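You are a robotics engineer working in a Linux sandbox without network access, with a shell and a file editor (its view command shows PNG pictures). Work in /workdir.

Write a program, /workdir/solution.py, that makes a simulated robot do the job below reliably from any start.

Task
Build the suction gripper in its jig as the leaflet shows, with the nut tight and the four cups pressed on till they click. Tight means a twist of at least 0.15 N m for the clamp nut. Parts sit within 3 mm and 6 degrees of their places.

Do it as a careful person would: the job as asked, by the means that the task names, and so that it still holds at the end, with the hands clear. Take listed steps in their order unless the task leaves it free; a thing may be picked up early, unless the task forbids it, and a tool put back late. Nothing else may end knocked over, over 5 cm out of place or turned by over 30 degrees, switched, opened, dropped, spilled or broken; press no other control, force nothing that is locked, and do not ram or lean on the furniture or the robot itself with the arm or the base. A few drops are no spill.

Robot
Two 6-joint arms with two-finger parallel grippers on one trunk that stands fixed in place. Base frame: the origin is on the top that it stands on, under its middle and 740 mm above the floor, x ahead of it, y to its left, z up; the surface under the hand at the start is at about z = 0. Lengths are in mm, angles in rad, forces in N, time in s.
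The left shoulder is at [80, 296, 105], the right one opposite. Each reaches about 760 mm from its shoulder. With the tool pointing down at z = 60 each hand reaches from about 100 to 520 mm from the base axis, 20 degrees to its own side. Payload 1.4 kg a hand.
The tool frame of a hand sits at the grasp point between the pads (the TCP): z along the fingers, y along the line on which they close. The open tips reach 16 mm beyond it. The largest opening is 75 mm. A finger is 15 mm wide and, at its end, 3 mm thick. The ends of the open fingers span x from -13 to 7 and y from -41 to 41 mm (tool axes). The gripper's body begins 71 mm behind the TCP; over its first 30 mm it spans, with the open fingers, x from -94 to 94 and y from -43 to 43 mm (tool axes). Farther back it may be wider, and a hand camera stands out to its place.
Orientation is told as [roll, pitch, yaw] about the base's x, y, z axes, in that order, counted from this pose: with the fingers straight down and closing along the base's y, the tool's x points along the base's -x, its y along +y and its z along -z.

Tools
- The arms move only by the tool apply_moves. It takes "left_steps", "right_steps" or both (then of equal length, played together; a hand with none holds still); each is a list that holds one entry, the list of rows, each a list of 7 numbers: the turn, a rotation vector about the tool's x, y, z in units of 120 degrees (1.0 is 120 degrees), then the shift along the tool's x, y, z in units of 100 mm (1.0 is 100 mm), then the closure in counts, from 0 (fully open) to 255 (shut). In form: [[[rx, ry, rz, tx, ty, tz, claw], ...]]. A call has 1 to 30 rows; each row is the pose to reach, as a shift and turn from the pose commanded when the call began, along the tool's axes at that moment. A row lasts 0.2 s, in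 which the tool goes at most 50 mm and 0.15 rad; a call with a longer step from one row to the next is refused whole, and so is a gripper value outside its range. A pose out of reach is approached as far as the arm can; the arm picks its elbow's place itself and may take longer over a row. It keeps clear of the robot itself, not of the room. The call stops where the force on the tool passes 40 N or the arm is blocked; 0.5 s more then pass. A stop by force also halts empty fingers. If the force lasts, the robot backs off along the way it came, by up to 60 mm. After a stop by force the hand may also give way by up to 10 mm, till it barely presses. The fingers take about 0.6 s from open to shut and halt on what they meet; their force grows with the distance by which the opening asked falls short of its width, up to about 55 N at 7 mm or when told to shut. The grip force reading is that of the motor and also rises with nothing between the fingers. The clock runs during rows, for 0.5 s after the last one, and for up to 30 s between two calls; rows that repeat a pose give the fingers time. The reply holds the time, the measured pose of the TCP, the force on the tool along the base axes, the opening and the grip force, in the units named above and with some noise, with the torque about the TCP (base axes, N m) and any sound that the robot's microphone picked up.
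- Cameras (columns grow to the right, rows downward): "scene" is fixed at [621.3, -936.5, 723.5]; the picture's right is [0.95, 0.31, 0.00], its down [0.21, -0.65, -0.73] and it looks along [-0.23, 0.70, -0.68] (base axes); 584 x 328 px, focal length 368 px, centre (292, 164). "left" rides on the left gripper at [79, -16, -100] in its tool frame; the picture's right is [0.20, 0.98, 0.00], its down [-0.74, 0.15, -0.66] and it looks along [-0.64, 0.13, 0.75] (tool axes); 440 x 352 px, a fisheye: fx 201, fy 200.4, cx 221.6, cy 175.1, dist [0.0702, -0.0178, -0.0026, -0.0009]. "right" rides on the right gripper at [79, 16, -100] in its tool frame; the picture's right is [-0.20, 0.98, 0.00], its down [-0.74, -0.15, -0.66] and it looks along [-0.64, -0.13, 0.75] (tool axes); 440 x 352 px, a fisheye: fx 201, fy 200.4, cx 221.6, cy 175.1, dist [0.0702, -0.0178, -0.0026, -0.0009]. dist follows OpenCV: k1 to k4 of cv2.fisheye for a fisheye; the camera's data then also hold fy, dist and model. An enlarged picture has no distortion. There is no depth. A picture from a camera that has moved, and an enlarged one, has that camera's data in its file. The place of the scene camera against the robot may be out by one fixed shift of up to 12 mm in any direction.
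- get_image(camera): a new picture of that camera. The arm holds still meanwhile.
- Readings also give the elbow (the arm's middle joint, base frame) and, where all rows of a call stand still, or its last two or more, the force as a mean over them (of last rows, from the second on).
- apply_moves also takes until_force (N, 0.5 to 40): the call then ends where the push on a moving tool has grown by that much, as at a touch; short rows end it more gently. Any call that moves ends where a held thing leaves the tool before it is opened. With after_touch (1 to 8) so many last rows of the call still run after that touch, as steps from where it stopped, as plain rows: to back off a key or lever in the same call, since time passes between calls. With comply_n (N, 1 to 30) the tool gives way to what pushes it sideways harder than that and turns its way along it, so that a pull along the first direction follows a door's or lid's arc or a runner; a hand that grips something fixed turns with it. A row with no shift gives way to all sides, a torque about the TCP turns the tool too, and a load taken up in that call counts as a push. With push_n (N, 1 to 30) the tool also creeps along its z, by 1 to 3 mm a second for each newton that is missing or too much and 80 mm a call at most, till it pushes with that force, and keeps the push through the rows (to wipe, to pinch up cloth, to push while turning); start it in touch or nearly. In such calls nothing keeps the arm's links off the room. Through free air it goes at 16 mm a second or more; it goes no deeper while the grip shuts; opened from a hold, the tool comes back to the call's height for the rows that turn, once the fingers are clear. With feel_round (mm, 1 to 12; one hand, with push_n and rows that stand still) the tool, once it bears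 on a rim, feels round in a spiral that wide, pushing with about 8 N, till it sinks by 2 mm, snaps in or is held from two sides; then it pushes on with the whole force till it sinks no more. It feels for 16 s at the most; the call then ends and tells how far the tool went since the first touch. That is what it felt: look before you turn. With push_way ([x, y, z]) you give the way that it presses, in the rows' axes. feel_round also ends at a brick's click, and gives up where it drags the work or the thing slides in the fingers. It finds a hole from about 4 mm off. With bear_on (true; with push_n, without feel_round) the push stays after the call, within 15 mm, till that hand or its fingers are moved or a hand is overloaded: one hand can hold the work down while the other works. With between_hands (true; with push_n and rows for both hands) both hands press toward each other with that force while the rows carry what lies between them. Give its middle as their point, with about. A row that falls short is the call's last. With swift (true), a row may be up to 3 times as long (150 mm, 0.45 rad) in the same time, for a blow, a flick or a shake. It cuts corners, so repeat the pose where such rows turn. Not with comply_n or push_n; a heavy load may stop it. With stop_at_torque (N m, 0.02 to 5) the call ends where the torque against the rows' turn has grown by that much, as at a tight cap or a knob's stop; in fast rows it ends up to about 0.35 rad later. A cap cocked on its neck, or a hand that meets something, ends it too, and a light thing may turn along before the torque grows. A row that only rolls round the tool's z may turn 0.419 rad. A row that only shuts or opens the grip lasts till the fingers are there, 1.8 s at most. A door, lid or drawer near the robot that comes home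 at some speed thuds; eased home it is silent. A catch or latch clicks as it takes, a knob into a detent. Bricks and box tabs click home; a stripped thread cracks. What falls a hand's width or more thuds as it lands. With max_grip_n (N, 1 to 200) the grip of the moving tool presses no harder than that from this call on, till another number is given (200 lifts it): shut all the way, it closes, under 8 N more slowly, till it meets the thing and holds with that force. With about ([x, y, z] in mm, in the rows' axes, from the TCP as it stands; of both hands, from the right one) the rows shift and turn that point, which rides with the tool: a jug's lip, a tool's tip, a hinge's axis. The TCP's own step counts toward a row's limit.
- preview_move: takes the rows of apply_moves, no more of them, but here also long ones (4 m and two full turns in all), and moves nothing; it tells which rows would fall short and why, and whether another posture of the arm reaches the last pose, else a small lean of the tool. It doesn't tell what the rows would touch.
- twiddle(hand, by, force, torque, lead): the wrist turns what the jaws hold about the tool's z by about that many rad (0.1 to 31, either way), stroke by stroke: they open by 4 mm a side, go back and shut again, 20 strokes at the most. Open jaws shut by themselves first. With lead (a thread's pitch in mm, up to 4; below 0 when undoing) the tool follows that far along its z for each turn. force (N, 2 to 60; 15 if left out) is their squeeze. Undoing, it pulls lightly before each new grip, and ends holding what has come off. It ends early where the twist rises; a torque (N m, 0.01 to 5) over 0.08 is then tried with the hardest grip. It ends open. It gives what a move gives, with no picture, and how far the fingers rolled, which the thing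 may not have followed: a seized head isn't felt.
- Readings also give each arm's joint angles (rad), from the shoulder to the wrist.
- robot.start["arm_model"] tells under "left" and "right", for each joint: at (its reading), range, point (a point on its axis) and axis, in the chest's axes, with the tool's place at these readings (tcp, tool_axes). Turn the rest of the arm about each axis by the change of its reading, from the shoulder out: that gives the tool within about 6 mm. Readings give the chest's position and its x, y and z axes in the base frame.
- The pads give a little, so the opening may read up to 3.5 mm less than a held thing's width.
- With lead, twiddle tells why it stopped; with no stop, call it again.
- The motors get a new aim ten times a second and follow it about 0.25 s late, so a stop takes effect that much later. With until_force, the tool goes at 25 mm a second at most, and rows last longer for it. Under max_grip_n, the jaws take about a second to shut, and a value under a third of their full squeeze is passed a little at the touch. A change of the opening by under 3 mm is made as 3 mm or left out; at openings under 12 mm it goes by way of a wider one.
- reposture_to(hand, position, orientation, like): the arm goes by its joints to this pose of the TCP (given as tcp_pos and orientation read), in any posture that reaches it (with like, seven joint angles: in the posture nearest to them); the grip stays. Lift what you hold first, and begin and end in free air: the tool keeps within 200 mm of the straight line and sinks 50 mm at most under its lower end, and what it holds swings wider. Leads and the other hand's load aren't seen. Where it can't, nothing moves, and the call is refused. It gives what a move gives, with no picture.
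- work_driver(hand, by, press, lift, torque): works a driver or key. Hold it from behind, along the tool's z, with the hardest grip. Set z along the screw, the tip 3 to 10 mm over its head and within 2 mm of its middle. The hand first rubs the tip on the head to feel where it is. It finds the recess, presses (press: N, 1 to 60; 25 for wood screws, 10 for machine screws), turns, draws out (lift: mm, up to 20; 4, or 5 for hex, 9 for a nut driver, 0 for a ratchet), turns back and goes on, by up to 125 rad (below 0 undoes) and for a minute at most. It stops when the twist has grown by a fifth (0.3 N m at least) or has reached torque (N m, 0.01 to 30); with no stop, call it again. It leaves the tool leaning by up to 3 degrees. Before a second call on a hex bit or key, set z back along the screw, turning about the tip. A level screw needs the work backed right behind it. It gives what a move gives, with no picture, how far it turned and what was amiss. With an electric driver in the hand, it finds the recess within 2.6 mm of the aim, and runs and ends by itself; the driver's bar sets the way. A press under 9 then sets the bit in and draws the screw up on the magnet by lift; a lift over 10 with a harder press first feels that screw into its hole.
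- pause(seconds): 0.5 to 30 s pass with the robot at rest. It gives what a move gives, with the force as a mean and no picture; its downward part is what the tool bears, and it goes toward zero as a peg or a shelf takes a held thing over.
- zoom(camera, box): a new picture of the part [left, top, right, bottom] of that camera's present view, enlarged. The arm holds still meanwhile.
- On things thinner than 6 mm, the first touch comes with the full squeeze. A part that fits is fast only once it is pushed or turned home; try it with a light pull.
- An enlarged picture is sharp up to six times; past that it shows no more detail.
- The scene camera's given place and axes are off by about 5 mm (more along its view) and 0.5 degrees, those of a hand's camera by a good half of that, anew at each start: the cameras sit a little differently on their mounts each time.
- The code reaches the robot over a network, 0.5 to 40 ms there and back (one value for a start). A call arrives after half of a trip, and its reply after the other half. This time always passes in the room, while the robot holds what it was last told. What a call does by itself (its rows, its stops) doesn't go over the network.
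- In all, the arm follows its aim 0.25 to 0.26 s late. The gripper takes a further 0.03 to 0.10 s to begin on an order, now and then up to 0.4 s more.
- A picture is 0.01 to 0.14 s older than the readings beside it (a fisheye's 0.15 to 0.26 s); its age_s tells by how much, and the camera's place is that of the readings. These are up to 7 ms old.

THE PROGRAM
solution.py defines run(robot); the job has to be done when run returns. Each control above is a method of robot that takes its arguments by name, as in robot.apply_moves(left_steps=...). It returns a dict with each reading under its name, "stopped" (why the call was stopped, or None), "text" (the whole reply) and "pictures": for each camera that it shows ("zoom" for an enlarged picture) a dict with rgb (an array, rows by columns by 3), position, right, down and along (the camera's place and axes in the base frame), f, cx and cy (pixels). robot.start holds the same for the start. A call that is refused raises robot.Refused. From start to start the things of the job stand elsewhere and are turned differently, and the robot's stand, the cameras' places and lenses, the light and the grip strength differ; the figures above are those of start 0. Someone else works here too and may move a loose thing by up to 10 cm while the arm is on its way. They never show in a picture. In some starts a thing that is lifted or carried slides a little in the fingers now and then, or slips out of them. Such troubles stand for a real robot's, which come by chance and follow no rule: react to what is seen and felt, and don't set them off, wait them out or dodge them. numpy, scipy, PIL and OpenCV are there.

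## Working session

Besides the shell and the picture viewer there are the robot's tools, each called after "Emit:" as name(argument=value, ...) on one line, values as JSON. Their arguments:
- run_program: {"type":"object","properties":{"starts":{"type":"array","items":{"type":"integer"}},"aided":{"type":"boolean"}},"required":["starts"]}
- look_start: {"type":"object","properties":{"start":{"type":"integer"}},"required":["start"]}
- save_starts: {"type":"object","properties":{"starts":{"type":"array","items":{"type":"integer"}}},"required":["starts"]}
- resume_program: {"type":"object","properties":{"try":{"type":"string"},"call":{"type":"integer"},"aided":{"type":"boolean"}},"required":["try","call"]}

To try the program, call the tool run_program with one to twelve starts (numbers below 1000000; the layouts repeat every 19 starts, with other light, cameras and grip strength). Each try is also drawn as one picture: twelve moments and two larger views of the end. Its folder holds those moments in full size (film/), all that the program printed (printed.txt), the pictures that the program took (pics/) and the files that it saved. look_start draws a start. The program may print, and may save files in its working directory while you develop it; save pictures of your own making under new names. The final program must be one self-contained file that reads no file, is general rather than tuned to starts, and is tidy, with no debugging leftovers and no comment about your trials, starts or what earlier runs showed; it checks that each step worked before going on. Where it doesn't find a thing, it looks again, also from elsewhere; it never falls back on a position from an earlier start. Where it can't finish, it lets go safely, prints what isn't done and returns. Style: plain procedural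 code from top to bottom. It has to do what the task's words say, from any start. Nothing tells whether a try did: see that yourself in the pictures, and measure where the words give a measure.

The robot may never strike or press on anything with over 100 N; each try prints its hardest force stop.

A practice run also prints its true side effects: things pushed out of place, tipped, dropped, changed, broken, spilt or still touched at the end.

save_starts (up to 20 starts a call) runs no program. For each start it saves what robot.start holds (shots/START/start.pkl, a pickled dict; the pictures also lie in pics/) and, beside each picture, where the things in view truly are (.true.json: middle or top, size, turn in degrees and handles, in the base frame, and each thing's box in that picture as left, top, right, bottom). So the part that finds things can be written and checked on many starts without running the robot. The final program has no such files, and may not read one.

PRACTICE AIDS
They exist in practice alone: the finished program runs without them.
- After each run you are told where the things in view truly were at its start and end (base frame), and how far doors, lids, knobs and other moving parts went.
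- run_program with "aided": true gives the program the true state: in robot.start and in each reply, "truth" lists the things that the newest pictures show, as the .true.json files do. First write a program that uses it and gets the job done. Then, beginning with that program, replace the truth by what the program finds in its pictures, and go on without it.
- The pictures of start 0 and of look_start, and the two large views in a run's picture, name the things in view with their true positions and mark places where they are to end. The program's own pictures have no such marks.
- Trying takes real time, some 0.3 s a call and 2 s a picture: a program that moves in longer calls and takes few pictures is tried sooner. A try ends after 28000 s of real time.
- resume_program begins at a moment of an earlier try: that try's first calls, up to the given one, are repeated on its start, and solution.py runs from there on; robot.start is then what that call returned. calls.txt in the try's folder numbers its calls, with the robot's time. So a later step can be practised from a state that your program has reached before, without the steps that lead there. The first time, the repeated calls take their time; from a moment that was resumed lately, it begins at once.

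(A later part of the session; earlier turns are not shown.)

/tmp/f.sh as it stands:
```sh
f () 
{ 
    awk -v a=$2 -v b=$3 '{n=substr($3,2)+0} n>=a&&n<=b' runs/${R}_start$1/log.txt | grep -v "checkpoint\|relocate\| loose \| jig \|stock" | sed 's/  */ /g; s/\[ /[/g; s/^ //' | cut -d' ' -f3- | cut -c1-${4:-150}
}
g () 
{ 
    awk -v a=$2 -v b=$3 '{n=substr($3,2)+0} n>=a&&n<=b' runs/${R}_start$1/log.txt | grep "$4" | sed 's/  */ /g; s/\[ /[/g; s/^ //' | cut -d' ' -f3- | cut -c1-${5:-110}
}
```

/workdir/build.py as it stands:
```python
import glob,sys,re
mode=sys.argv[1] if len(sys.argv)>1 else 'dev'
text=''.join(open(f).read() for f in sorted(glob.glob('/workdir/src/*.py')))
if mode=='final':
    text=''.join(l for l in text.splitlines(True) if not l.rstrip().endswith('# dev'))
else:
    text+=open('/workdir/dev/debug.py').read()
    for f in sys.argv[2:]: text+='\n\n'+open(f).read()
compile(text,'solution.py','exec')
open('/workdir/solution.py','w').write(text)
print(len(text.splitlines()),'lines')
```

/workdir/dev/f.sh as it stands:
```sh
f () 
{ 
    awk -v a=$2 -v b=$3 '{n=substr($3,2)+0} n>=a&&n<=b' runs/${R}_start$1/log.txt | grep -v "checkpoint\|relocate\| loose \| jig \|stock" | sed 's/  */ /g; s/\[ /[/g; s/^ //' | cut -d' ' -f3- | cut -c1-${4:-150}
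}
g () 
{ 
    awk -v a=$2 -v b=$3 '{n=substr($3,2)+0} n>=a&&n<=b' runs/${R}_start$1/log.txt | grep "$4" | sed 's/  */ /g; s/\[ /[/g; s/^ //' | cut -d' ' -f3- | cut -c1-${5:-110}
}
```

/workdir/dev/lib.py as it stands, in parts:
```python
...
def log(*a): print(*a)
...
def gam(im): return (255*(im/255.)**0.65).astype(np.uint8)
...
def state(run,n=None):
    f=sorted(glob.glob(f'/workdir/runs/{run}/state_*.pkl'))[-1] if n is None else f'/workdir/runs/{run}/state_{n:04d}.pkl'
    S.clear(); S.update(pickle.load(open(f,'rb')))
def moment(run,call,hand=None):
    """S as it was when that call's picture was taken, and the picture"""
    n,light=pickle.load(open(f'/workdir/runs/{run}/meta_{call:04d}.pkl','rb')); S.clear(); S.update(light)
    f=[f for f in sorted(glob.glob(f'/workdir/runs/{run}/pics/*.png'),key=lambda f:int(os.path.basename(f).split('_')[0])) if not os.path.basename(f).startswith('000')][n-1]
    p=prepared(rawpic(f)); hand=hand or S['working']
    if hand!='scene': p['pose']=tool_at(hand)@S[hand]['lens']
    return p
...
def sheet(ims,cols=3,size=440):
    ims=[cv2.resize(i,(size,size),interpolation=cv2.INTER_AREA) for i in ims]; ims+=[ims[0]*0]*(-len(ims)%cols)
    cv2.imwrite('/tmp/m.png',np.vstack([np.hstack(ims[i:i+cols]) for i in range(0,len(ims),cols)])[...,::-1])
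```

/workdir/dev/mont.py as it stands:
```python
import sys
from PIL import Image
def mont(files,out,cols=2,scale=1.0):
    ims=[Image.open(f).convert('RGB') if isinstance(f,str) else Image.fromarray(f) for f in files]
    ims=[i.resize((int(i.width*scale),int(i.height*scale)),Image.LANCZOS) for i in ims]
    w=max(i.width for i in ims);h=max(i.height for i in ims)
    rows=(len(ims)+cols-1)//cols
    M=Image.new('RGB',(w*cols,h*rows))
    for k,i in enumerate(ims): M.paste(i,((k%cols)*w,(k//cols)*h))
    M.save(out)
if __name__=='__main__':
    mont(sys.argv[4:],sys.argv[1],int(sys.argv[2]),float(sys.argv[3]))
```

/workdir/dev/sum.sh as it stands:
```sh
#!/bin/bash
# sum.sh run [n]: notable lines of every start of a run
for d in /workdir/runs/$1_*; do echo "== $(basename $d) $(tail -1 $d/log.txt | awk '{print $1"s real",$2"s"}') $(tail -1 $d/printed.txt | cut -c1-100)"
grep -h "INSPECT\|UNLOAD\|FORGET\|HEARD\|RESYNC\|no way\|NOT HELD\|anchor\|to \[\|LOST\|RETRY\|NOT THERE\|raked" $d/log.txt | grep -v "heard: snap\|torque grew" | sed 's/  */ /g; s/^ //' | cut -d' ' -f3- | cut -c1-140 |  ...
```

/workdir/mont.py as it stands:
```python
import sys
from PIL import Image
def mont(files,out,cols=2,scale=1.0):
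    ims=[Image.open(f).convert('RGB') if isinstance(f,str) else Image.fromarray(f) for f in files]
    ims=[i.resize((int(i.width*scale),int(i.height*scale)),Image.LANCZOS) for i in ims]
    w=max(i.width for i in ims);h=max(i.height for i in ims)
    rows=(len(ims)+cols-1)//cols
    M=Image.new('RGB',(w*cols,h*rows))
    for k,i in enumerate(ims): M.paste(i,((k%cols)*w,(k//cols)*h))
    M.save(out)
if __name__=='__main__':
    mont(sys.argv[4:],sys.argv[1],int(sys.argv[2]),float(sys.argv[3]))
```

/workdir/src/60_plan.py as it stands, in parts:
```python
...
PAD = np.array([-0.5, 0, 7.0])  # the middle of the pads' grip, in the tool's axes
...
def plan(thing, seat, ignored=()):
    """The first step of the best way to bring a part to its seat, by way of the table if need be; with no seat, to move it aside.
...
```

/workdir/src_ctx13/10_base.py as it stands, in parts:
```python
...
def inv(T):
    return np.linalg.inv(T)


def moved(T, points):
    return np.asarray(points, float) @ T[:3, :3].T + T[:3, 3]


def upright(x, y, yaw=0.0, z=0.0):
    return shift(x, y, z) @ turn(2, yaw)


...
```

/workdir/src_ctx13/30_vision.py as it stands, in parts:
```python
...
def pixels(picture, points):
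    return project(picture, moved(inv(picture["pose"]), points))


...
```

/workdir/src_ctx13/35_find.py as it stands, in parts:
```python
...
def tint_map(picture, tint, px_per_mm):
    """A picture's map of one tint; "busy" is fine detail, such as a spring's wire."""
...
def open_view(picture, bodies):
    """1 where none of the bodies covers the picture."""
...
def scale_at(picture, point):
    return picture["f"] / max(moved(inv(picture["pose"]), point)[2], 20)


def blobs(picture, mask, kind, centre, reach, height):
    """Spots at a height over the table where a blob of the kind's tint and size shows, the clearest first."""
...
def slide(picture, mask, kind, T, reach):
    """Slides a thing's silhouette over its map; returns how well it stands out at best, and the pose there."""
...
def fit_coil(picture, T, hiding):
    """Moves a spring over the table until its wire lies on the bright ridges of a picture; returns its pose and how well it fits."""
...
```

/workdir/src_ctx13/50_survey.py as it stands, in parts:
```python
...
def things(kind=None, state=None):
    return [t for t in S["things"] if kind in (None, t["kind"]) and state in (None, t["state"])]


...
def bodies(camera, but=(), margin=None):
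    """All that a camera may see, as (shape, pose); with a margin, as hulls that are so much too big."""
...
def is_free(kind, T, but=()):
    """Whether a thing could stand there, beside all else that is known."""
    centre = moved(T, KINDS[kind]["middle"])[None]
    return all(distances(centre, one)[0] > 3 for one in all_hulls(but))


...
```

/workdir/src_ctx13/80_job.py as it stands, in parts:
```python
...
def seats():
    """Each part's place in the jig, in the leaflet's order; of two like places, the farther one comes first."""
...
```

```bash
cd /workdir && cat > /tmp/far2.py <<'EOF'
exec(open('/workdir/dev/lib.py').read())
import resource
run='046_start240'
L=[l for l in open(f'/workdir/runs/{run}/log.txt') if 'checkpoint before' in l]
for k in (0,1,8,9,13):
    l=[l for l in L if 'before %d '%k in l][0]
    state(run,int(l.split('#')[1].split()[0]))
    kind,seat=seats()[k]
    for th in things(kind,'loose'):
        t=time.time(); st=plan(th,seat)
        if st:
            g=st[1]; print('   pad',moved(g,PAD),round(time.time()-t,1),resource.getrusage(0).ru_maxrss//1000)
EOF
python3 /tmp/far2.py
```

```text
plan hub [374.87  79.15] right cost 0.8 tilt 24 to None
   pad [ 0.  0. 42.] 1.7 129
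plan stem [412.94 -12.25] right cost 0.2 tilt 12 to None
   pad [ 0.  0. 42.] 0.9 129
plan stem [194.16 -72.43] right cost 0.2 tilt 12 to None
   pad [ 0.  0. 42.] 2.2 131
plan stem [98.73 23.37] right cost 0.2 tilt 12 to None
   pad [ 0.  0. 42.] 1.8 131
plan stem [271.75 262.24] left cost 3.8 tilt 12 to [215.54 -22.63]
   pad [ 0.  0. 42.] 8.8 141
plan nut [ 687.96 -438.43] right cost 6.9 tilt 50 to [236.54  61.22]
   pad [ 0.  0. 14.] 5.3 141
plan spring [ 19.73 157.23] right cost 4.5 tilt 24 to None
   pad [ 0.  0. 15.] 0.6 141
plan spring [130.62 -26.45] right cost 2.0 tilt 12 to None
   pad [ 0.  0. 15.] 2.0 141
plan spring [259.66 161.24] right cost 2.7 tilt 24 to None
   pad [ 0.  0. 15.] 0.9 141
plan spring [324.4  248.87] left cost 5.5 tilt 12 to [148.85  67.  ]
   pad [ 0.  0. 15.] 14.5 141
plan cup [ 456.13 -498.01] right cost 0.2 tilt 12 to None
   pad [ 0.  0. 22.] 0.7 141
plan cup [ 750.69 -312.38] no grip
plan cup [ 602.79 -368.52] right cost 1.4 tilt 24 to None
   pad [ 0.  0. 22.] 1.6 141
plan cup [ 631.59 -303.16] right cost 2.2 tilt 35 to None
   pad [ 0.  0. 22.] 1.6 141
```

```bash
cd /workdir && python3 build.py dev
```

```text
2369 lines
```

Emit:
run_program(starts=[240,244,241,242,243,245,246,247,248,249,250,251])

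```text
start 240: the program ran to its end; ended at 1521 s after 766 calls; force stops 0; side effects: none; picture: runs/048_start240/film.png
truly, at the start (base frame, mm): square hub middle [382.0, 89.0, 35.0], turned 33.0 degrees; long arm middle [231.0, 105.0, 8.0], turned -31.0 degrees; short arm middle [590.0, -122.0, 11.0], turned 23.0 degrees; vacuum ejector middle [536.0, -311.0, 11.0], turned 154.0 degrees; cup stem middle [417.0, -3.0, 36.0], turned -96.0 degrees; coil spring middle [267.0, 170.0, 12.0], turned -85.0 degrees; cup stem middle [276.0, 265.0, 36.0], turned 6.0 degrees; coil spring middle [138.0, -17.0, 12.0], turned -85.0 degrees; cup stem middle [103.0, 33.0, 36.0], turned 56.0 degrees; coil spring middle [327.0, 256.0, 12.0], turned -71.0 degrees; cup stem middle [198.0, -62.0, 36.0], turned -10.0 degrees; coil spring middle [25.0, 167.0, 12.0], turned 28.0 degrees; clamp nut middle [693.0, -428.0, 9.0], turned -153.0 degrees; suction cup middle [608.0, -358.0, 16.0], turned 128.0 degrees; suction cup middle [636.0, -293.0, 16.0], turned 69.0 degrees; suction cup middle [744.0, -307.0, 16.0], turned 30.0 degrees
truly, at the end (base frame, mm): square hub middle [364.0, -131.0, 45.0], turned 45.0 degrees; long arm middle [364.0, -131.0, 40.0], turned 135.0 degrees; short arm middle [364.0, -131.0, 43.0], turned 135.0 degrees; vacuum ejector middle [367.0, -134.0, 59.0], turned -45.0 degrees; cup stem middle [297.0, -64.0, 46.0], turned -97.0 degrees; coil spring middle [297.0, -64.0, 60.0], turned -113.0 degrees; cup stem middle [322.0, -173.0, 46.0], turned -49.0 degrees; coil spring middle [406.0, -89.0, 60.0], turned -137.0 degrees; cup stem middle [431.0, -198.0, 46.0], turned -17.0 degrees; coil spring middle [322.0, -173.0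, 60.0], turned 86.0 degrees; cup stem middle [406.0, -88.0, 46.0], turned -40.0 degrees; coil spring middle [431.0, -198.0, 60.0], turned -13.0 degrees; clamp nut middle [364.0, -131.0, 79.0], turned -106.0 degrees; suction cup middle [431.0, -198.0, 88.0], turned 158.0 degrees; suction cup middle [297.0, -64.0, 88.0], turned 113.0 degrees; suction cup middle [322.0, -173.0, 88.0], turned 44.0 degrees
The gripper is built.

start 244: the program ran to its end; ended at 1776 s after 914 calls; force stops 0; side effects: none; picture: runs/048_start244/film.png
truly, at the start (base frame, mm): square hub middle [160.0, -92.0, 35.0], turned 56.0 degrees; long arm middle [318.0, 100.0, 8.0], turned -39.0 degrees; short arm middle [714.0, -575.0, 11.0], turned 138.0 degrees; vacuum ejector middle [400.0, -359.0, 11.0], turned -129.0 degrees; cup stem middle [514.0, -100.0, 36.0], turned 19.0 degrees; coil spring middle [266.0, -65.0, 12.0], turned 166.0 degrees; cup stem middle [500.0, -56.0, 36.0], turned -22.0 degrees; coil spring middle [205.0, 123.0, 12.0], turned 47.0 degrees; cup stem middle [370.0, 168.0, 36.0], turned 53.0 degrees; coil spring middle [265.0, 259.0, 12.0], turned -168.0 degrees; cup stem middle [79.0, -71.0, 36.0], turned -69.0 degrees; coil spring middle [275.0, 47.0, 12.0], turned -134.0 degrees; clamp nut middle [589.0, -190.0, 9.0], turned -72.0 degrees; suction cup middle [646.0, -237.0, 16.0], turned 173.0 degrees; suction cup middle [610.0, -357.0, 16.0], turned 122.0 degrees; suction cup middle [430.0, -457.0, 16.0], turned -89.0 degrees
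truly, at the end (base frame, mm): square hub middle [399.0, -166.0, 45.0], turned -45.0 degrees; long arm middle [399.0, -166.0, 40.0], turned 135.0 degrees; short arm middle [400.0, -166.0, 43.0], turned 135.0 degrees; vacuum ejector middle [403.0, -170.0, 59.0], turned -45.0 degrees; cup stem middle [467.0, -234.0, 46.0], turned 20.0 degrees; coil spring middle [442.0, -124.0, 60.0], turned 130.0 degrees; cup stem middle [332.0, -99.0, 46.0], turned -7.0 degrees; cup stem middle [357.0, -209.0, 46.0], turned 10.0 degrees; coil spring middle [357.0, -209.0, 60.0], turned 143.0 degrees; cup stem middle [442.0, -124.0, 46.0], turned -115.0 degrees; coil spring middle [466.0, -234.0, 60.0], turned -175.0 degrees; clamp nut middle [399.0, -166.0, 79.0], turned 171.0 degrees; suction cup middle [357.0, -209.0, 88.0], turned -172.0 degrees; suction cup middle [332.0, -99.0, 88.0], turned 168.0 degrees; suction cup middle [442.0, -124.0, 88.0], turned -45.0 degrees; suction cup middle [467.0, -234.0, 88.0], turned 39.0 degrees
The gripper is built.

start 241: the program ran to its end; ended at 1247 s after 656 calls; force stops 0; side effects: none; picture: runs/048_start241/film.png
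truly, at the start (base frame, mm): square hub middle [442.0, -67.0, 35.0], turned -25.0 degrees; long arm middle [280.0, -332.0, 8.0], turned 133.0 degrees; short arm middle [610.0, -298.0, 11.0], turned 134.0 degrees; vacuum ejector middle [413.0, -422.0, 11.0], turned -133.0 degrees; cup stem middle [370.0, 8.0, 36.0], turned 48.0 degrees; coil spring middle [478.0, -117.0, 12.0], turned 129.0 degrees; cup stem middle [211.0, 175.0, 36.0], turned 42.0 degrees; coil spring middle [321.0, 35.0, 12.0], turned 125.0 degrees; cup stem middle [303.0, -37.0, 36.0], turned -83.0 degrees; coil spring middle [106.0, -94.0, 12.0], turned -150.0 degrees; cup stem middle [248.0, 65.0, 36.0], turned 23.0 degrees; coil spring middle [381.0, -29.0, 12.0], turned -134.0 degrees; clamp nut middle [544.0, -576.0, 9.0], turned -125.0 degrees; suction cup middle [524.0, -164.0, 16.0], turned -170.0 degrees; suction cup middle [515.0, -460.0, 16.0], turned -57.0 degrees; suction cup middle [488.0, -387.0, 16.0], turned -3.0 degrees
truly, at the end (base frame, mm): square hub middle [364.0, -202.0, 45.0], turned -46.0 degrees; long arm middle [364.0, -202.0, 40.0], turned 135.0 degrees; short arm middle [364.0, -202.0, 43.0], turned 135.0 degrees; vacuum ejector middle [367.0, -204.0, 59.0], turned -45.0 degrees; cup stem middle [297.0, -134.0, 46.0], turned 18.0 degrees; coil spring middle [321.0, -243.0, 60.0], turned 125.0 degrees; cup stem middle [321.0, -244.0, 46.0], turned -19.0 degrees; coil spring middle [296.0, -134.0, 60.0], turned 107.0 degrees; cup stem middle [406.0, -159.0, 46.0], turned -114.0 degrees; coil spring middle [406.0, -159.0, 60.0], turned 142.0 degrees; cup stem middle [431.0, -269.0, 46.0], turned -36.0 degrees; coil spring middle [431.0, -269.0, 60.0], turned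 -176.0 degrees; clamp nut middle [364.0, -202.0, 79.0], turned -73.0 degrees; suction cup middle [321.0, -244.0, 88.0], turned -125.0 degrees; suction cup middle [297.0, -134.0, 88.0], turned -12.0 degrees; suction cup middle [406.0, -159.0, 88.0], turned 12.0 degrees
The gripper is built.

start 242: the program ran to its end; ended at 1379 s after 698 calls; force stops 0; side effects: none; picture: runs/048_start242/film.png
truly, at the start (base frame, mm): square hub middle [127.0, -150.0, 35.0], turned -111.0 degrees; long arm middle [104.0, -29.0, 8.0], turned -147.0 degrees; short arm middle [534.0, -168.0, 11.0], turned 66.0 degrees; vacuum ejector middle [442.0, -429.0, 11.0], turned 154.0 degrees; cup stem middle [384.0, -21.0, 36.0], turned 25.0 degrees; cup stem middle [265.0, 55.0, 36.0], turned -72.0 degrees; coil spring middle [287.0, -304.0, 12.0], turned -9.0 degrees; cup stem middle [230.0, -33.0, 36.0], turned -51.0 degrees; coil spring middle [306.0, 199.0, 12.0], turned -32.0 degrees; cup stem middle [109.0, 133.0, 36.0], turned 32.0 degrees; coil spring middle [235.0, 157.0, 12.0], turned -102.0 degrees; clamp nut middle [478.0, -370.0, 9.0], turned -41.0 degrees; suction cup middle [425.0, -61.0, 16.0], turned -16.0 degrees; suction cup middle [560.0, -366.0, 16.0], turned 97.0 degrees; suction cup middle [591.0, -469.0, 16.0], turned -16.0 degrees; suction cup middle [535.0, -560.0, 16.0], turned -53.0 degrees
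truly, at the end (base frame, mm): square hub middle [364.0, -202.0, 45.0], turned -136.0 degrees; long arm middle [364.0, -201.0, 40.0], turned 135.0 degrees; short arm middle [364.0, -201.0, 43.0], turned 135.0 degrees; vacuum ejector middle [367.0, -205.0, 59.0], turned -45.0 degrees; cup stem middle [297.0, -134.0, 46.0], turned 10.0 degrees; coil spring middle [431.0, -268.0, 60.0], turned -149.0 degrees; cup stem middle [431.0, -269.0, 46.0], turned -131.0 degrees; coil spring middle [406.0, -159.0, 60.0], turned 55.0 degrees; coil spring middle [321.0, -244.0, 60.0], turned -86.0 degrees; cup stem middle [321.0, -244.0, 46.0], turned -28.0 degrees; coil spring middle [297.0, -135.0, 60.0], turned -140.0 degrees; clamp nut middle [364.0, -202.0, 79.0], turned 21.0 degrees; suction cup middle [406.0, -159.0, 88.0], turned -31.0 degrees; suction cup middle [431.0, -269.0, 88.0], turned 111.0 degrees; suction cup middle [321.0, -244.0, 88.0], turned -1.0 degrees; suction cup middle [297.0, -134.0, 88.0], turned 6.0 degrees
The gripper is built.

start 243: the program ran to its end; ended at 2081 s after 990 calls; force stops 0; side effects: none; picture: runs/048_start243/film.png
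truly, at the start (base frame, mm): square hub middle [431.0, 250.0, 35.0], turned -111.0 degrees; long arm middle [408.0, 441.0, 8.0], turned -87.0 degrees; short arm middle [399.0, 114.0, 11.0], turned -171.0 degrees; vacuum ejector middle [396.0, -171.0, 11.0], turned 150.0 degrees; cup stem middle [136.0, 369.0, 36.0], turned -175.0 degrees; coil spring middle [456.0, 526.0, 12.0], turned -17.0 degrees; cup stem middle [201.0, 753.0, 36.0], turned 127.0 degrees; coil spring middle [332.0, 723.0, 12.0], turned -27.0 degrees; cup stem middle [191.0, 571.0, 36.0], turned -20.0 degrees; coil spring middle [269.0, 592.0, 12.0], turned 180.0 degrees; cup stem middle [286.0, 641.0, 36.0], turned -24.0 degrees; coil spring middle [351.0, 448.0, 12.0], turned -10.0 degrees; clamp nut middle [165.0, -117.0, 9.0], turned 162.0 degrees; suction cup middle [69.0, 142.0, 16.0], turned 114.0 degrees; suction cup middle [253.0, -21.0, 16.0], turned -146.0 degrees; suction cup middle [233.0, -201.0, 16.0], turned -84.0 degrees
truly, at the end (base frame, mm): square hub middle [265.0, 250.0, 45.0], turned -91.0 degrees; long arm middle [265.0, 250.0, 40.0], turned 90.0 degrees; short arm middle [265.0, 250.0, 43.0], turned -90.0 degrees; vacuum ejector middle [265.0, 245.0, 59.0], turned -90.0 degrees; cup stem middle [325.0, 250.0, 46.0], turned 81.0 degrees; coil spring middle [265.0, 345.0, 60.0], turned -26.0 degrees; coil spring middle [205.0, 250.0, 60.0], turned -64.0 degrees; coil spring middle [265.0, 156.0, 60.0], turned 84.0 degrees; cup stem middle [265.0, 345.0, 46.0], turned -53.0 degrees; coil spring middle [324.0, 250.0, 60.0], turned -45.0 degrees; clamp nut middle [265.0, 250.0, 79.0], turned -140.0 degrees; suction cup middle [325.0, 250.0, 88.0], turned 158.0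 degrees; suction cup middle [205.0, 250.0, 88.0], turned 6.0 degrees; assembly jig middle [265.0, 250.0, 12.0], turned -90.0 degrees
The gripper is built.

start 245: the program ran to its end; ended at 1859 s after 730 calls; force stops 0; side effects: none; picture: runs/048_start245/film.png
truly, at the start (base frame, mm): square hub middle [201.0, -40.0, 35.0], turned 69.0 degrees; long arm middle [324.0, 6.0, 8.0], turned -40.0 degrees; short arm middle [345.0, -442.0, 11.0], turned -107.0 degrees; vacuum ejector middle [487.0, -413.0, 11.0], turned -152.0 degrees; cup stem middle [285.0, -63.0, 36.0], turned -65.0 degrees; coil spring middle [415.0, -3.0, 12.0], turned -96.0 degrees; cup stem middle [127.0, 84.0, 36.0], turned -66.0 degrees; coil spring middle [50.0, 91.0, 12.0], turned 84.0 degrees; cup stem middle [174.0, -241.0, 36.0], turned -29.0 degrees; coil spring middle [260.0, 153.0, 12.0], turned -96.0 degrees; cup stem middle [164.0, 62.0, 36.0], turned 97.0 degrees; coil spring middle [59.0, 144.0, 12.0], turned 60.0 degrees; clamp nut middle [278.0, -323.0, 9.0], turned -50.0 degrees; suction cup middle [604.0, -389.0, 16.0], turned 147.0 degrees; suction cup middle [716.0, -501.0, 16.0], turned 44.0 degrees; suction cup middle [701.0, -382.0, 16.0], turned -10.0 degrees
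truly, at the end (base frame, mm): square hub middle [364.0, -202.0, 45.0], turned 45.0 degrees; long arm middle [363.0, -202.0, 40.0], turned -45.0 degrees; short arm middle [364.0, -202.0, 43.0], turned -45.0 degrees; vacuum ejector middle [367.0, -205.0, 59.0], turned -44.0 degrees; coil spring middle [415.0, -3.0, 12.0], turned -96.0 degrees; coil spring middle [430.0, -269.0, 60.0], turned -38.0 degrees; coil spring middle [297.0, -135.0, 60.0], turned -142.0 degrees; coil spring middle [407.0, -159.0, 60.0], turned 17.0 degrees; clamp nut middle [364.0, -202.0, 79.0], turned 18.0 degrees; suction cup middle [604.0, -389.0, 16.0], turned 147.0 degrees; suction cup middle [716.0, -501.0, 16.0], turned 44.0 degrees; suction cup middle [701.0, -382.0, 16.0], turned -10.0 degrees; suction cup middle [549.0, -591.0, 16.0], turned 95.0 degrees
Not done: these parts are not in place: spring, cup, cup, cup, cup

start 246: the program ran to its end; ended at 1390 s after 726 calls; force stops 0; side effects: none; picture: runs/048_start246/film.png
truly, at the start (base frame, mm): square hub middle [216.0, 66.0, 35.0], turned 2.0 degrees; long arm middle [282.0, 237.0, 8.0], turned 137.0 degrees; short arm middle [502.0, -162.0, 11.0], turned 54.0 degrees; vacuum ejector middle [483.0, -343.0, 11.0], turned 57.0 degrees; cup stem middle [215.0, 178.0, 36.0], turned 35.0 degrees; coil spring middle [260.0, -37.0, 12.0], turned -24.0 degrees; cup stem middle [160.0, -216.0, 36.0], turned 19.0 degrees; coil spring middle [315.0, 18.0, 12.0], turned -64.0 degrees; cup stem middle [378.0, -18.0, 36.0], turned 94.0 degrees; cup stem middle [397.0, 125.0, 36.0], turned 8.0 degrees; clamp nut middle [616.0, -550.0, 9.0], turned -153.0 degrees; suction cup middle [569.0, -434.0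, 16.0], turned -43.0 degrees; suction cup middle [318.0, -433.0, 16.0], turned -44.0 degrees; suction cup middle [519.0, -502.0, 16.0], turned -80.0 degrees; suction cup middle [746.0, -449.0, 16.0], turned 2.0 degrees; leaflet middle [617.0, -10.0, 133.0], turned -54.0 degrees
truly, at the end (base frame, mm): square hub middle [364.0, -202.0, 45.0], turned -46.0 degrees; long arm middle [364.0, -202.0, 40.0], turned -45.0 degrees; short arm middle [364.0, -202.0, 43.0], turned 135.0 degrees; vacuum ejector middle [367.0, -205.0, 59.0], turned -45.0 degrees; cup stem middle [297.0, -134.0, 46.0], turned -11.0 degrees; coil spring middle [431.0, -269.0, 60.0], turned -73.0 degrees; cup stem middle [406.0, -159.0, 46.0], turned 49.0 degrees; coil spring middle [296.0, -134.0, 60.0], turned -89.0 degrees; cup stem middle [431.0, -269.0, 46.0], turned 50.0 degrees; coil spring middle [406.0, -159.0, 60.0], turned 90.0 degrees; cup stem middle [321.0, -244.0, 46.0], turned -9.0 degrees; coil spring middle [321.0, -244.0, 60.0], turned 30.0 degrees; clamp nut middle [364.0, -202.0, 79.0], turned 106.0 degrees; suction cup middle [297.0, -134.0, 88.0], turned -13.0 degrees; suction cup middle [406.0, -159.0, 88.0], turned 1.0 degrees; suction cup middle [431.0, -269.0, 88.0], turned -51.0 degrees
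The gripper is built.

start 247: the program ran to its end; ended at 1387 s after 722 calls; force stops 0; side effects: none; picture: runs/048_start247/film.png
truly, at the start (base frame, mm): square hub middle [162.0, -117.0, 35.0], turned -34.0 degrees; long arm middle [363.0, -3.0, 8.0], turned -36.0 degrees; short arm middle [590.0, -234.0, 11.0], turned 49.0 degrees; vacuum ejector middle [471.0, -349.0, 11.0], turned 50.0 degrees; cup stem middle [56.0, 81.0, 36.0], turned -105.0 degrees; coil spring middle [485.0, -137.0, 12.0], turned 60.0 degrees; cup stem middle [537.0, -258.0, 36.0], turned 105.0 degrees; coil spring middle [167.0, -193.0, 12.0], turned -180.0 degrees; cup stem middle [377.0, 142.0, 36.0], turned -15.0 degrees; coil spring middle [94.0, -60.0, 12.0], turned -48.0 degrees; cup stem middle [166.0, 111.0, 36.0], turned -2.0 degrees; coil spring middle [224.0, 133.0, 12.0], turned 84.0 degrees; clamp nut middle [606.0, -361.0, 9.0], turned 109.0 degrees; suction cup middle [680.0, -397.0, 16.0], turned -111.0 degrees; suction cup middle [493.0, -555.0, 16.0], turned 179.0 degrees; suction cup middle [705.0, -495.0, 16.0], turned -164.0 degrees
truly, at the end (base frame, mm): square hub middle [364.0, -202.0, 45.0], turned -46.0 degrees; long arm middle [364.0, -202.0, 40.0], turned -45.0 degrees; short arm middle [364.0, -202.0, 43.0], turned 135.0 degrees; vacuum ejector middle [367.0, -205.0, 59.0], turned -45.0 degrees; cup stem middle [407.0, -159.0, 46.0], turned -179.0 degrees; coil spring middle [297.0, -134.0, 60.0], turned 78.0 degrees; cup stem middle [297.0, -134.0, 46.0], turned 135.0 degrees; coil spring middle [407.0, -159.0, 60.0], turned 142.0 degrees; cup stem middle [322.0, -244.0, 46.0], turned -44.0 degrees; coil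 spring middle [431.0, -269.0, 60.0], turned -124.0 degrees; cup stem middle [431.0, -269.0, 46.0], turned -78.0 degrees; coil spring middle [321.0, -244.0, 60.0], turned 29.0 degrees; clamp nut middle [364.0, -202.0, 79.0], turned 155.0 degrees; suction cup middle [297.0, -134.0, 88.0], turned -67.0 degrees; suction cup middle [431.0, -269.0, 88.0], turned -151.0 degrees; suction cup middle [322.0, -244.0, 88.0], turned -134.0 degrees
The gripper is built.

start 248: the program ran to its end; ended at 1551 s after 797 calls; force stops 0; side effects: none; picture: runs/048_start248/film.png
truly, at the start (base frame, mm): square hub middle [433.0, 12.0, 35.0], turned -41.0 degrees; long arm middle [233.0, 181.0, 8.0], turned 146.0 degrees; short arm middle [542.0, -113.0, 11.0], turned 57.0 degrees; vacuum ejector middle [495.0, -273.0, 11.0], turned 164.0 degrees; cup stem middle [32.0, 177.0, 36.0], turned -116.0 degrees; coil spring middle [121.0, -147.0, 12.0], turned -56.0 degrees; cup stem middle [43.0, 82.0, 36.0], turned -29.0 degrees; coil spring middle [113.0, -42.0, 12.0], turned -71.0 degrees; cup stem middle [238.0, 70.0, 36.0], turned 1.0 degrees; cup stem middle [398.0, 115.0, 36.0], turned 178.0 degrees; coil spring middle [-21.0, 82.0, 12.0], turned -82.0 degrees; clamp nut middle [648.0, -466.0, 9.0], turned -66.0 degrees; suction cup middle [604.0, -246.0, 16.0], turned -30.0 degrees; suction cup middle [403.0, -358.0, 16.0], turned 66.0 degrees; suction cup middle [574.0, -420.0, 16.0], turned 55.0 degrees; suction cup middle [389.0, -464.0, 16.0], turned 178.0 degrees
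truly, at the end (base frame, mm): square hub middle [329.0, -96.0, 45.0], turned -46.0 degrees; long arm middle [329.0, -96.0, 40.0], turned 135.0 degrees; short arm middle [329.0, -96.0, 43.0], turned 135.0 degrees; vacuum ejector middle [332.0, -99.0, 59.0], turned -45.0 degrees; coil spring middle [370.0, -53.0, 60.0], turned -96.0 degrees; cup stem middle [371.0, -53.0, 46.0], turned -90.0 degrees; coil spring middle [395.0, -163.0, 60.0], turned -131.0 degrees; cup stem middle [396.0, -163.0, 46.0], turned -29.0 degrees; cup stem middle [286.0, -138.0, 46.0], turned 163.0 degrees; coil spring middle [286.0, -138.0, 60.0], turned 63.0 degrees; clamp nut middle [329.0, -96.0, 79.0], turned 8.0 degrees; suction cup middle [286.0, -138.0, 88.0], turned 0.0 degrees; suction cup middle [371.0, -53.0, 88.0], turned 126.0 degrees; suction cup middle [262.0, -29.0, 88.0], turned 130.0 degrees; suction cup middle [396.0, -163.0, 88.0], turned -122.0 degrees
The gripper is built.

start 249: the program ran to its end; ended at 1279 s after 684 calls; force stops 0; side effects: none; picture: runs/048_start249/film.png
truly, at the start (base frame, mm): square hub middle [137.0, 34.0, 35.0], turned 156.0 degrees; long arm middle [360.0, -17.0, 8.0], turned 129.0 degrees; short arm middle [587.0, -213.0, 11.0], turned 38.0 degrees; vacuum ejector middle [548.0, -635.0, 11.0], turned -54.0 degrees; cup stem middle [234.0, -120.0, 36.0], turned -99.0 degrees; coil spring middle [186.0, 186.0, 12.0], turned -145.0 degrees; cup stem middle [188.0, -40.0, 36.0], turned -26.0 degrees; coil spring middle [248.0, 89.0, 12.0], turned -150.0 degrees; cup stem middle [95.0, -150.0, 36.0], turned -8.0 degrees; coil spring middle [236.0, -66.0, 12.0], turned 47.0 degrees; cup stem middle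 [180.0, -229.0, 36.0], turned 63.0 degrees; coil spring middle [76.0, 90.0, 12.0], turned -106.0 degrees; clamp nut middle [608.0, -439.0, 9.0], turned 77.0 degrees; suction cup middle [415.0, -458.0, 16.0], turned -145.0 degrees; suction cup middle [482.0, -150.0, 16.0], turned -51.0 degrees; suction cup middle [588.0, -307.0, 16.0], turned -113.0 degrees
truly, at the end (base frame, mm): square hub middle [364.0, -202.0, 45.0], turned 134.0 degrees; long arm middle [364.0, -201.0, 40.0], turned -45.0 degrees; short arm middle [364.0, -202.0, 43.0], turned 135.0 degrees; vacuum ejector middle [367.0, -205.0, 59.0], turned -45.0 degrees; coil spring middle [321.0, -244.0, 60.0], turned 162.0 degrees; cup stem middle [322.0, -244.0, 46.0], turned -71.0 degrees; coil spring middle [296.0, -134.0, 60.0], turned 176.0 degrees; cup stem middle [431.0, -269.0, 46.0], turned -38.0 degrees; coil spring middle [430.0, -268.0, 60.0], turned 155.0 degrees; clamp nut middle [364.0, -202.0, 79.0], turned 137.0 degrees; suction cup middle [406.0, -159.0, 88.0], turned -101.0 degrees; suction cup middle [431.0, -269.0, 88.0], turned -96.0 degrees; suction cup middle [297.0, -134.0, 88.0], turned -97.0 degrees; suction cup middle [322.0, -244.0, 88.0], turned 40.0 degrees; assembly jig middle [364.0, -202.0, 12.0], turned -45.0 degrees
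The gripper is built.

start 250: the program ran to its end; ended at 1604 s after 802 calls; force stops 0; side effects: none; picture: runs/048_start250/film.png
truly, at the start (base frame, mm): square hub middle [158.0, -102.0, 35.0], turned 21.0 degrees; long arm middle [467.0, -12.0, 8.0], turned -90.0 degrees; short arm middle [429.0, -361.0, 11.0], turned 98.0 degrees; vacuum ejector middle [202.0, -389.0, 11.0], turned 91.0 degrees; cup stem middle [442.0, -152.0, 36.0], turned -58.0 degrees; coil spring middle [514.0, 93.0, 12.0], turned -136.0 degrees; cup stem middle [302.0, -33.0, 36.0], turned 92.0 degrees; coil spring middle [266.0, 237.0, 12.0], turned 175.0 degrees; cup stem middle [282.0, 164.0, 36.0], turned 130.0 degrees; coil spring middle [358.0, 291.0, 12.0], turned -63.0 degrees; cup stem middle [218.0, 142.0, 36.0], turned -159.0 degrees; coil spring middle [380.0, -24.0, 12.0], turned -49.0 degrees; clamp nut middle [357.0, -465.0, 9.0], turned -100.0 degrees; suction cup middle [372.0, -534.0, 16.0], turned 8.0 degrees; suction cup middle [273.0, -621.0, 16.0], turned -56.0 degrees; suction cup middle [160.0, -312.0, 16.0], turned -15.0 degrees
truly, at the end (base frame, mm): square hub middle [315.0, -200.0, 45.0], turned 0.0 degrees; long arm middle [315.0, -200.0, 40.0], turned -90.0 degrees; short arm middle [315.0, -200.0, 43.0], turned 90.0 degrees; vacuum ejector middle [315.0, -205.0, 59.0], turned -90.0 degrees; cup stem middle [315.0, -105.0, 46.0], turned -43.0 degrees; coil spring middle [315.0, -295.0, 60.0], turned -169.0 degrees; cup stem middle [375.0, -200.0, 46.0], turned 61.0 degrees; coil spring middle [315.0, -105.0, 60.0], turned 139.0 degrees; cup stem middle [255.0, -200.0, 46.0], turned 71.0 degrees; coil spring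 middle [254.0, -200.0, 60.0], turned -126.0 degrees; cup stem middle [315.0, -295.0, 46.0], turned 143.0 degrees; coil spring middle [375.0, -200.0, 60.0], turned -68.0 degrees; clamp nut middle [315.0, -200.0, 79.0], turned -19.0 degrees; suction cup middle [255.0, -200.0, 88.0], turned 52.0 degrees; suction cup middle [315.0, -105.0, 88.0], turned -166.0 degrees; suction cup middle [315.0, -295.0, 88.0], turned 5.0 degrees
The gripper is built.

start 251: the program ran to its end; ended at 1304 s after 700 calls; force stops 0; side effects: none; picture: runs/048_start251/film.png
truly, at the start (base frame, mm): square hub middle [207.0, -14.0, 35.0], turned -18.0 degrees; long arm middle [367.0, 0.0, 8.0], turned -51.0 degrees; short arm middle [611.0, -218.0, 11.0], turned 56.0 degrees; vacuum ejector middle [553.0, -327.0, 11.0], turned 161.0 degrees; cup stem middle [387.0, 156.0, 36.0], turned 168.0 degrees; coil spring middle [286.0, -314.0, 12.0], turned -10.0 degrees; cup stem middle [256.0, -85.0, 36.0], turned -116.0 degrees; coil spring middle [409.0, 101.0, 12.0], turned 137.0 degrees; cup stem middle [218.0, -230.0, 36.0], turned 39.0 degrees; cup stem middle [312.0, 197.0, 36.0], turned 163.0 degrees; coil spring middle [256.0, 200.0, 12.0], turned 92.0 degrees; clamp nut middle [480.0, -132.0, 9.0], turned 106.0 degrees; suction cup middle [514.0, -420.0, 16.0], turned -167.0 degrees; suction cup middle [450.0, -497.0, 16.0], turned -125.0 degrees; suction cup middle [517.0, -611.0, 16.0], turned -155.0 degrees; suction cup middle [678.0, -424.0, 16.0], turned -172.0 degrees
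truly, at the end (base frame, mm): square hub middle [364.0, -202.0, 45.0], turned -46.0 degrees; long arm middle [364.0, -202.0, 40.0], turned 135.0 degrees; short arm middle [364.0, -202.0, 43.0], turned 135.0 degrees; vacuum ejector middle [367.0, -205.0, 59.0], turned -45.0 degrees; cup stem middle [321.0, -244.0, 46.0], turned 123.0 degrees; coil spring middle [431.0, -269.0, 60.0], turned 10.0 degrees; cup stem middle [406.0, -159.0, 46.0], turned -132.0 degrees; coil spring middle [297.0, -134.0, 60.0], turned 138.0 degrees; cup stem middle [431.0, -269.0, 46.0], turned 54.0 degrees; coil spring middle [406.0, -159.0, 60.0], turned 62.0 degrees; cup stem middle [297.0, -134.0, 46.0], turned 132.0 degrees; coil spring middle [321.0, -244.0, 60.0], turned 41.0 degrees; clamp nut middle [364.0, -202.0, 79.0], turned -159.0 degrees; suction cup middle [406.0, -159.0, 88.0], turned -122.0 degrees; suction cup middle [431.0, -269.0, 88.0], turned -96.0 degrees; suction cup middle [297.0, -134.0, 88.0], turned -95.0 degrees
The gripper is built.
```

```bash
cd /workdir; bash dev/sum.sh 048 5 | grep -v "^#[0-9]* plan" | cut -c1-130; source dev/f.sh; R=048; grep -n "add spring\|add leaf" runs/048_start245/log.txt | cut -c1-100; tail -12 runs/048_start245/log.txt | cut -c1-170
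```

```text
== 048_start240 1671s real 1516s The gripper is built.
#92 HEARD stopped in row 5 (right hand): the held thing left the tool; the commanded pose is now the measured one
#93 UNLOAD hub 0.0
#94 FORGET hub [329.8 6.66 220.31]
#279 RESYNC None [ 1.98 -4.93 -70.69 23.23 6.46 -0.85]
== 048_start241 1412s real 1242s The gripper is built.
== 048_start242 1572s real 1376s The gripper is built.
== 048_start243 2125s real 2076s The gripper is built.
#216 RETRY stem
#427 RETRY short arm
#770 RETRY spring
== 048_start244 1916s real 1771s The gripper is built.
#62 anchor [ 24.12 12.23 0. 0. 0. -57. ] [ 396.94 -165.16 0. ]
#154 HEARD stopped in row 5 (right hand): the held thing left the tool; the commanded pose is now the measured one
#154 NOT HELD 0.0
#186 RETRY hub
#358 raked [-110.07 31.64 -10.7 ] [ 2.4 -1. 0.3]
== 048_start245 2065s real 1823s Not done: these parts are not in place: spring, cup, cup, cup, cup
#335 HEARD stopped in row 5 (right hand): the held thing left the tool; the commanded pose is now the measured one
#335 NOT HELD 0.0
#370 RETRY short arm
#634 FORGET spring [ 110.47 -136.53 7.75]
== 048_start246 1601s real 1386s The gripper is built.
== 048_start247 1562s real 1382s The gripper is built.
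== 048_start248 1810s real 1545s The gripper is built.
#628 no way right [0.93 0.43 1.37 1.3 0.01 0.09] [1.71 0.61 1.05 1.43 0.01 0.76]
#640 no way right [1.71 0.6 1.23 1.24 0.01 0.76] [0.63 0.18 1.58 1.35 0.02 0.05]
#640 UNLOAD spring 14.4
== 048_start249 1456s real 1275s The gripper is built.
== 048_start250 1797s real 1598s The gripper is built.
== 048_start251 1470s real 1302s The gripper is built.
5:  26   10 #20 add leaflet [538.45  86.06   0.  ] -46.00815078036953
35:  88   10 #26 add spring [ 69.67 140.31   0.  ] 103.13240312354819
36:  88   10 #26 add spring [60.84 88.62  0.  ] 123.18592595312698
37:  88   10 #26 add spring [269.87 150.54   0.  ] -71.61972439135293
568:1557 1383 #632 add spring [ 110.47 -136.53    7.75] -112.14229309534875
2022 1813 #720 stock left spring []
2024 1816 #722 search left [ 234.01 -175.31   15.  ] 66 2 ['spring']
2025 1816 #722 stock left spring []
2030 1823 #725 search left [296.32 207.25  15.  ] 71 2 ['spring']
2036 1823 #725 stock left spring [(0.56, 0.36, 311, 155, 90), (0.51, 0.37, 461, 293, 90), (0.43, 0.32, 242, 192, 90)]
2046 1823 #726    rests spring [(0.25, 90), (0.37, 0), (0.55, 90)]
2046 1823 #726    close-up spring 0.55 [437.41 268.81] 90
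2058 1823 #727    rests spring [(0.36, 90), (0.32, 0), (0.56, 90)]
2058 1823 #727    close-up spring 0.56 [332.22 190.35] 90
2065 1823 #728    rests spring [(0.23, 90)]
2065 1823 #728    close-up spring 0.23 [231.07 182.82] 90
2065 1823 #728 checkpoint end
```

```bash
cd /workdir && source dev/f.sh; R=048; g 245 20 130 "spring\|search" 200 | head -30; echo ...; g 245 625 700 "search\|spring" 170 | head -50
```

```text
#21 stock scene spring [(1.05, 0.36, 270, 150, 0), (0.95, 0.42, 61, 88, 0), (0.89, 0.44, 70, 141, 0), (0.54, 0.45, 181, -413, 0), (0.36, 0.39, 197, -449, 0), (0.29, 0.25, -82, -301, 0)]
#22 close-up spring 0.58 [180.73 -413.45] 0
#23 close-up spring 0.95 [69.67 140.31] 0
#24 close-up spring 1.03 [60.84 88.62] 0
#25 close-up spring 0.35 [196.63 -449.25] 0
#26 close-up spring 1.05 [269.87 150.54] 0
#26 add spring [69.67 140.31 0. ] 103.13240312354819
#26 add spring [60.84 88.62 0. ] 123.18592595312698
#26 add spring [269.87 150.54 0. ] -71.61972439135293
#79 search right [140.48 -88.14 15. ] 105 229 ['spring', 'tray']
#79 stock right spring [(0.31, 0.27, 246, 71, 0)]
#81 search right [522.58 -309.57 15. ] 114 187 ['spring', 'tray']
#81 stock right spring [(0.38, 0.26, 452, -427, 0)]
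#84 search right [171.36 79.06 15. ] 111 161 ['spring']
#84 stock right spring []
#87 search right [328.59 -486.96 15. ] 125 142 ['spring']
#87 stock right spring [(0.48, 0.25, 362, -661, 0), (0.41, 0.32, 144, -560, 0), (0.23, 0.27, 295, -725, 0)]
#88 close-up spring 0.32 [126.98 -574.51] 0
#91 search right [205.12 -207.26 15. ] 68 125 ['spring']
#91 stock right spring []
#94 search right [629.5 -411.82 15. ] 96 109 ['spring']
#94 stock right spring []
#96 search right [420.6 -46.79 15. ] 79 95 ['spring']
#96 stock right spring []
#98 search right [129.21 -125.78 15. ] 93 83 ['spring']
#98 stock right spring []
#100 search right [177.9 247.33 15. ] 94 73 ['spring']
#100 stock right spring []
#103 search right [516.43 -572.17 15. ] 112 68 ['spring']
#103 stock right spring []
...
#626 search right [200.1 -469.46 15. ] 71 40 ['spring']
#626 stock right spring [(0.4, 0.28, 185, -603, 90), (0.4, 0.31, 212, -648, 90)]
#627 rests spring [(0.45, 90), (0.35, 0), (0.45, 90)]
#627 close-up spring 0.45 [212.19 -647.74] 90
#629 search right [423.92 -30.67 15. ] 78 36 ['spring']
#629 stock right spring []
#631 search right [15.13 -308.52 15. ] 32 33 ['spring']
#631 stock right spring [(0.58, 0.36, 91, -192, 90), (0.43, 0.31, 105, -218, 90), (0.43, 0.32, -70, -332, 90)]
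#632 rests spring [(0.61, 90), (0.61, 0), (0.66, 90)]
#632 close-up spring 0.66 [110.47 -136.53] 90
#632 add spring [110.47 -136.53 7.75] -112.14229309534875
#632 plan spring [110.47 -136.53] right cost 8.4 tilt 20 to [245.85 92. ] FALLEN 90 -> 90
#634 relocate spring 0.03 0.27 [8.6 -7.26 -0. ] -1.036 228
#634 stock right spring []
#634 lost spring []
#634 FORGET spring [110.47 -136.53 7.75]
#636 search right [146.62 -74.77 15. ] 85 84 ['spring']
#636 stock right spring [(0.36, 0.28, 217, -265, 90)]
#640 search left [46.97 -144.74 15. ] 96 45 ['spring']
#640 stock left spring []
#643 search left [170.75 -196.03 15. ] 84 26 ['spring']
#643 stock left spring [(0.38, 0.25, -21, -187, 90)]
#646 search left [189.31 7.52 15. ] 96 18 ['spring']
#646 stock left spring []
#648 search left [123.81 -205. 15. ] 78 15 ['spring']
#648 stock left spring []
#651 search left [52.57 -30.17 15. ] 94 13 ['spring']
#651 stock left spring [(0.45, 0.26, 241, 160, 90)]
#658 search right [-107.27 -165.24 15. ] 76 11 ['spring']
#658 stock right spring []
#660 search right [296.7 -359.72 15. ] 90 9 ['spring']
#660 stock right spring []
#662 search right [341.48 -3.8 15. ] 89 8 ['spring']
#662 stock right spring []
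#664 search right [573.82 -308.65 15. ] 96 7 ['spring']
#664 stock right spring [(0.43, 0.27, 853, -413, 90)]
#666 search right [149.57 -433.61 15. ] 55 6 ['spring']
#666 stock right spring [(0.49, 0.29, 139, -529, 90), (0.47, 0.37, 149, -559, 90)]
#667 rests spring [(0.42, 90), (0.31, 0), (0.43, 90)]
#667 close-up spring 0.43 [143.85 -531.24] 90
#669 search right [-61.8 -55.91 15. ] 93 5 ['spring']
#669 stock right spring [(0.46, 0.33, -305, 15, 90), (0.39, 0.33, -265, 54, 90), (0.37, 0.34, -252, 68, 90)]
#670 rests spring [(0.29, 90), (0.28, 90)]
#670 close-up spring 0.29 [-245.85 71.56] 90
#671 rests spring [(0.39, 90)]
#671 close-up spring 0.39 [-309.49 8.86] 90
#672 rests spring [(0.32, 90), (0.28, 90)]
#672 close-up spring 0.32 [-265.86 50.57] 90
#674 search right [212.86 -290.5 15. ] 59 5 ['spring']
#674 stock right spring []
```

View /workdir/runs/048_start245/film.png

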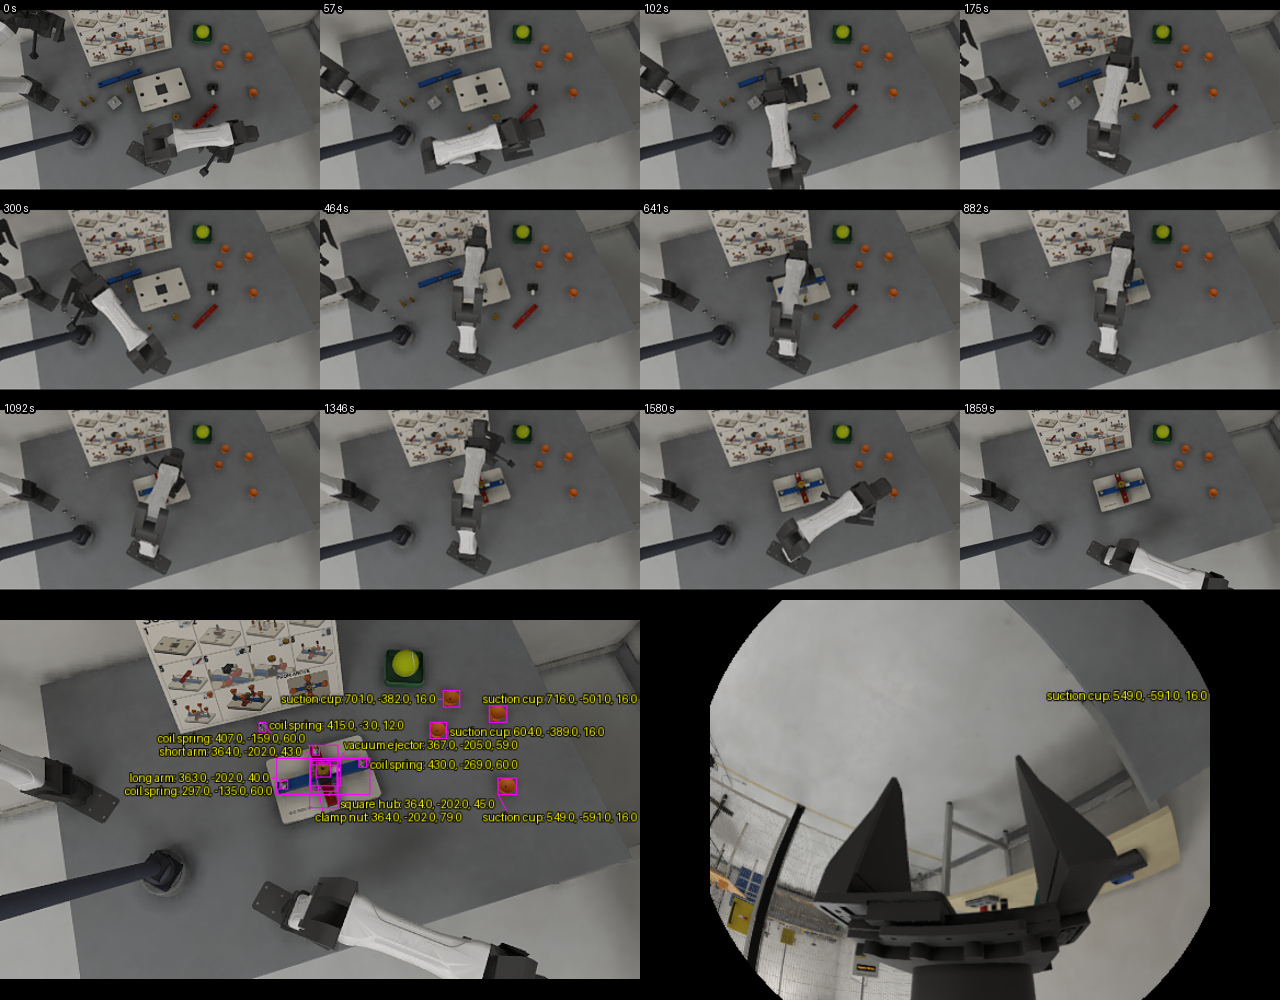

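```bash
cd /workdir && cat > /tmp/a.py <<'EOF'
exec(open('/workdir/dev/lib.py').read())
run='048_start245'; ims=[]
P=upright(415,-3)
for c in (96,629,662):
    p=moment(run,c,'right')
    hid=bodies('right',margin=2); mask=open_view(p,hid)
    uv=pixels(p,[415,-3,12]); px=scale_at(p,[415,-3,12]); print(c,uv,px,p['size'], 'leaflet local',moved(inv(things('leaflet')[0]['pose']),[415,-3,0]), is_free('spring',P))
    print(' blobs',blobs(p,mask,'spring',np.array([415,-3.]),60,12)[:3], 'slide',slide(p,mask,'spring',P,12)[0], 'coil', fit_coil(p,P,hid)[1])
    x,y=uv.astype(int); r=45
    crop=lambda a: cv2.getRectSubPix(a,(2*r,2*r),(float(x),float(y)))
    ims+=[crop(gam(p['rgb'])),crop(np.uint8(np.dstack([mask*255,tint_map(p,'busy',px)*255,mask*0])))]
sheet(ims,6,210)
EOF
python3 /tmp/a.py
```

```text
96 [232.5  219.38] 0.5596737032571665 (440, 440) leaflet local [ -21.67 -150.67    0.  ] True
 blobs [[419.  -16.5  12. ]
 [471.5 -14.   12. ]
 [409.   51.   12. ]] slide 0.29823607 coil 0.8830486238002777
629 [227.23 201.14] 0.7329243534049267 (440, 440) leaflet local [ -20.5  -146.45    0.  ] True
 blobs [[429.   36.   12. ]
 [416.5 -14.   12. ]
 [474.  -11.5  12. ]] slide 0.28738147 coil 0.8871701508760452
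662 [181.74 303.45] 0.6919755373488136 (440, 440) leaflet local [ -20.5  -146.45    0.  ] True
 blobs [[414.   23.5  12. ]
 [406.5  53.5  12. ]
 [469.  -11.5  12. ]] slide 0.24544412 coil 0.8832324147224426
```

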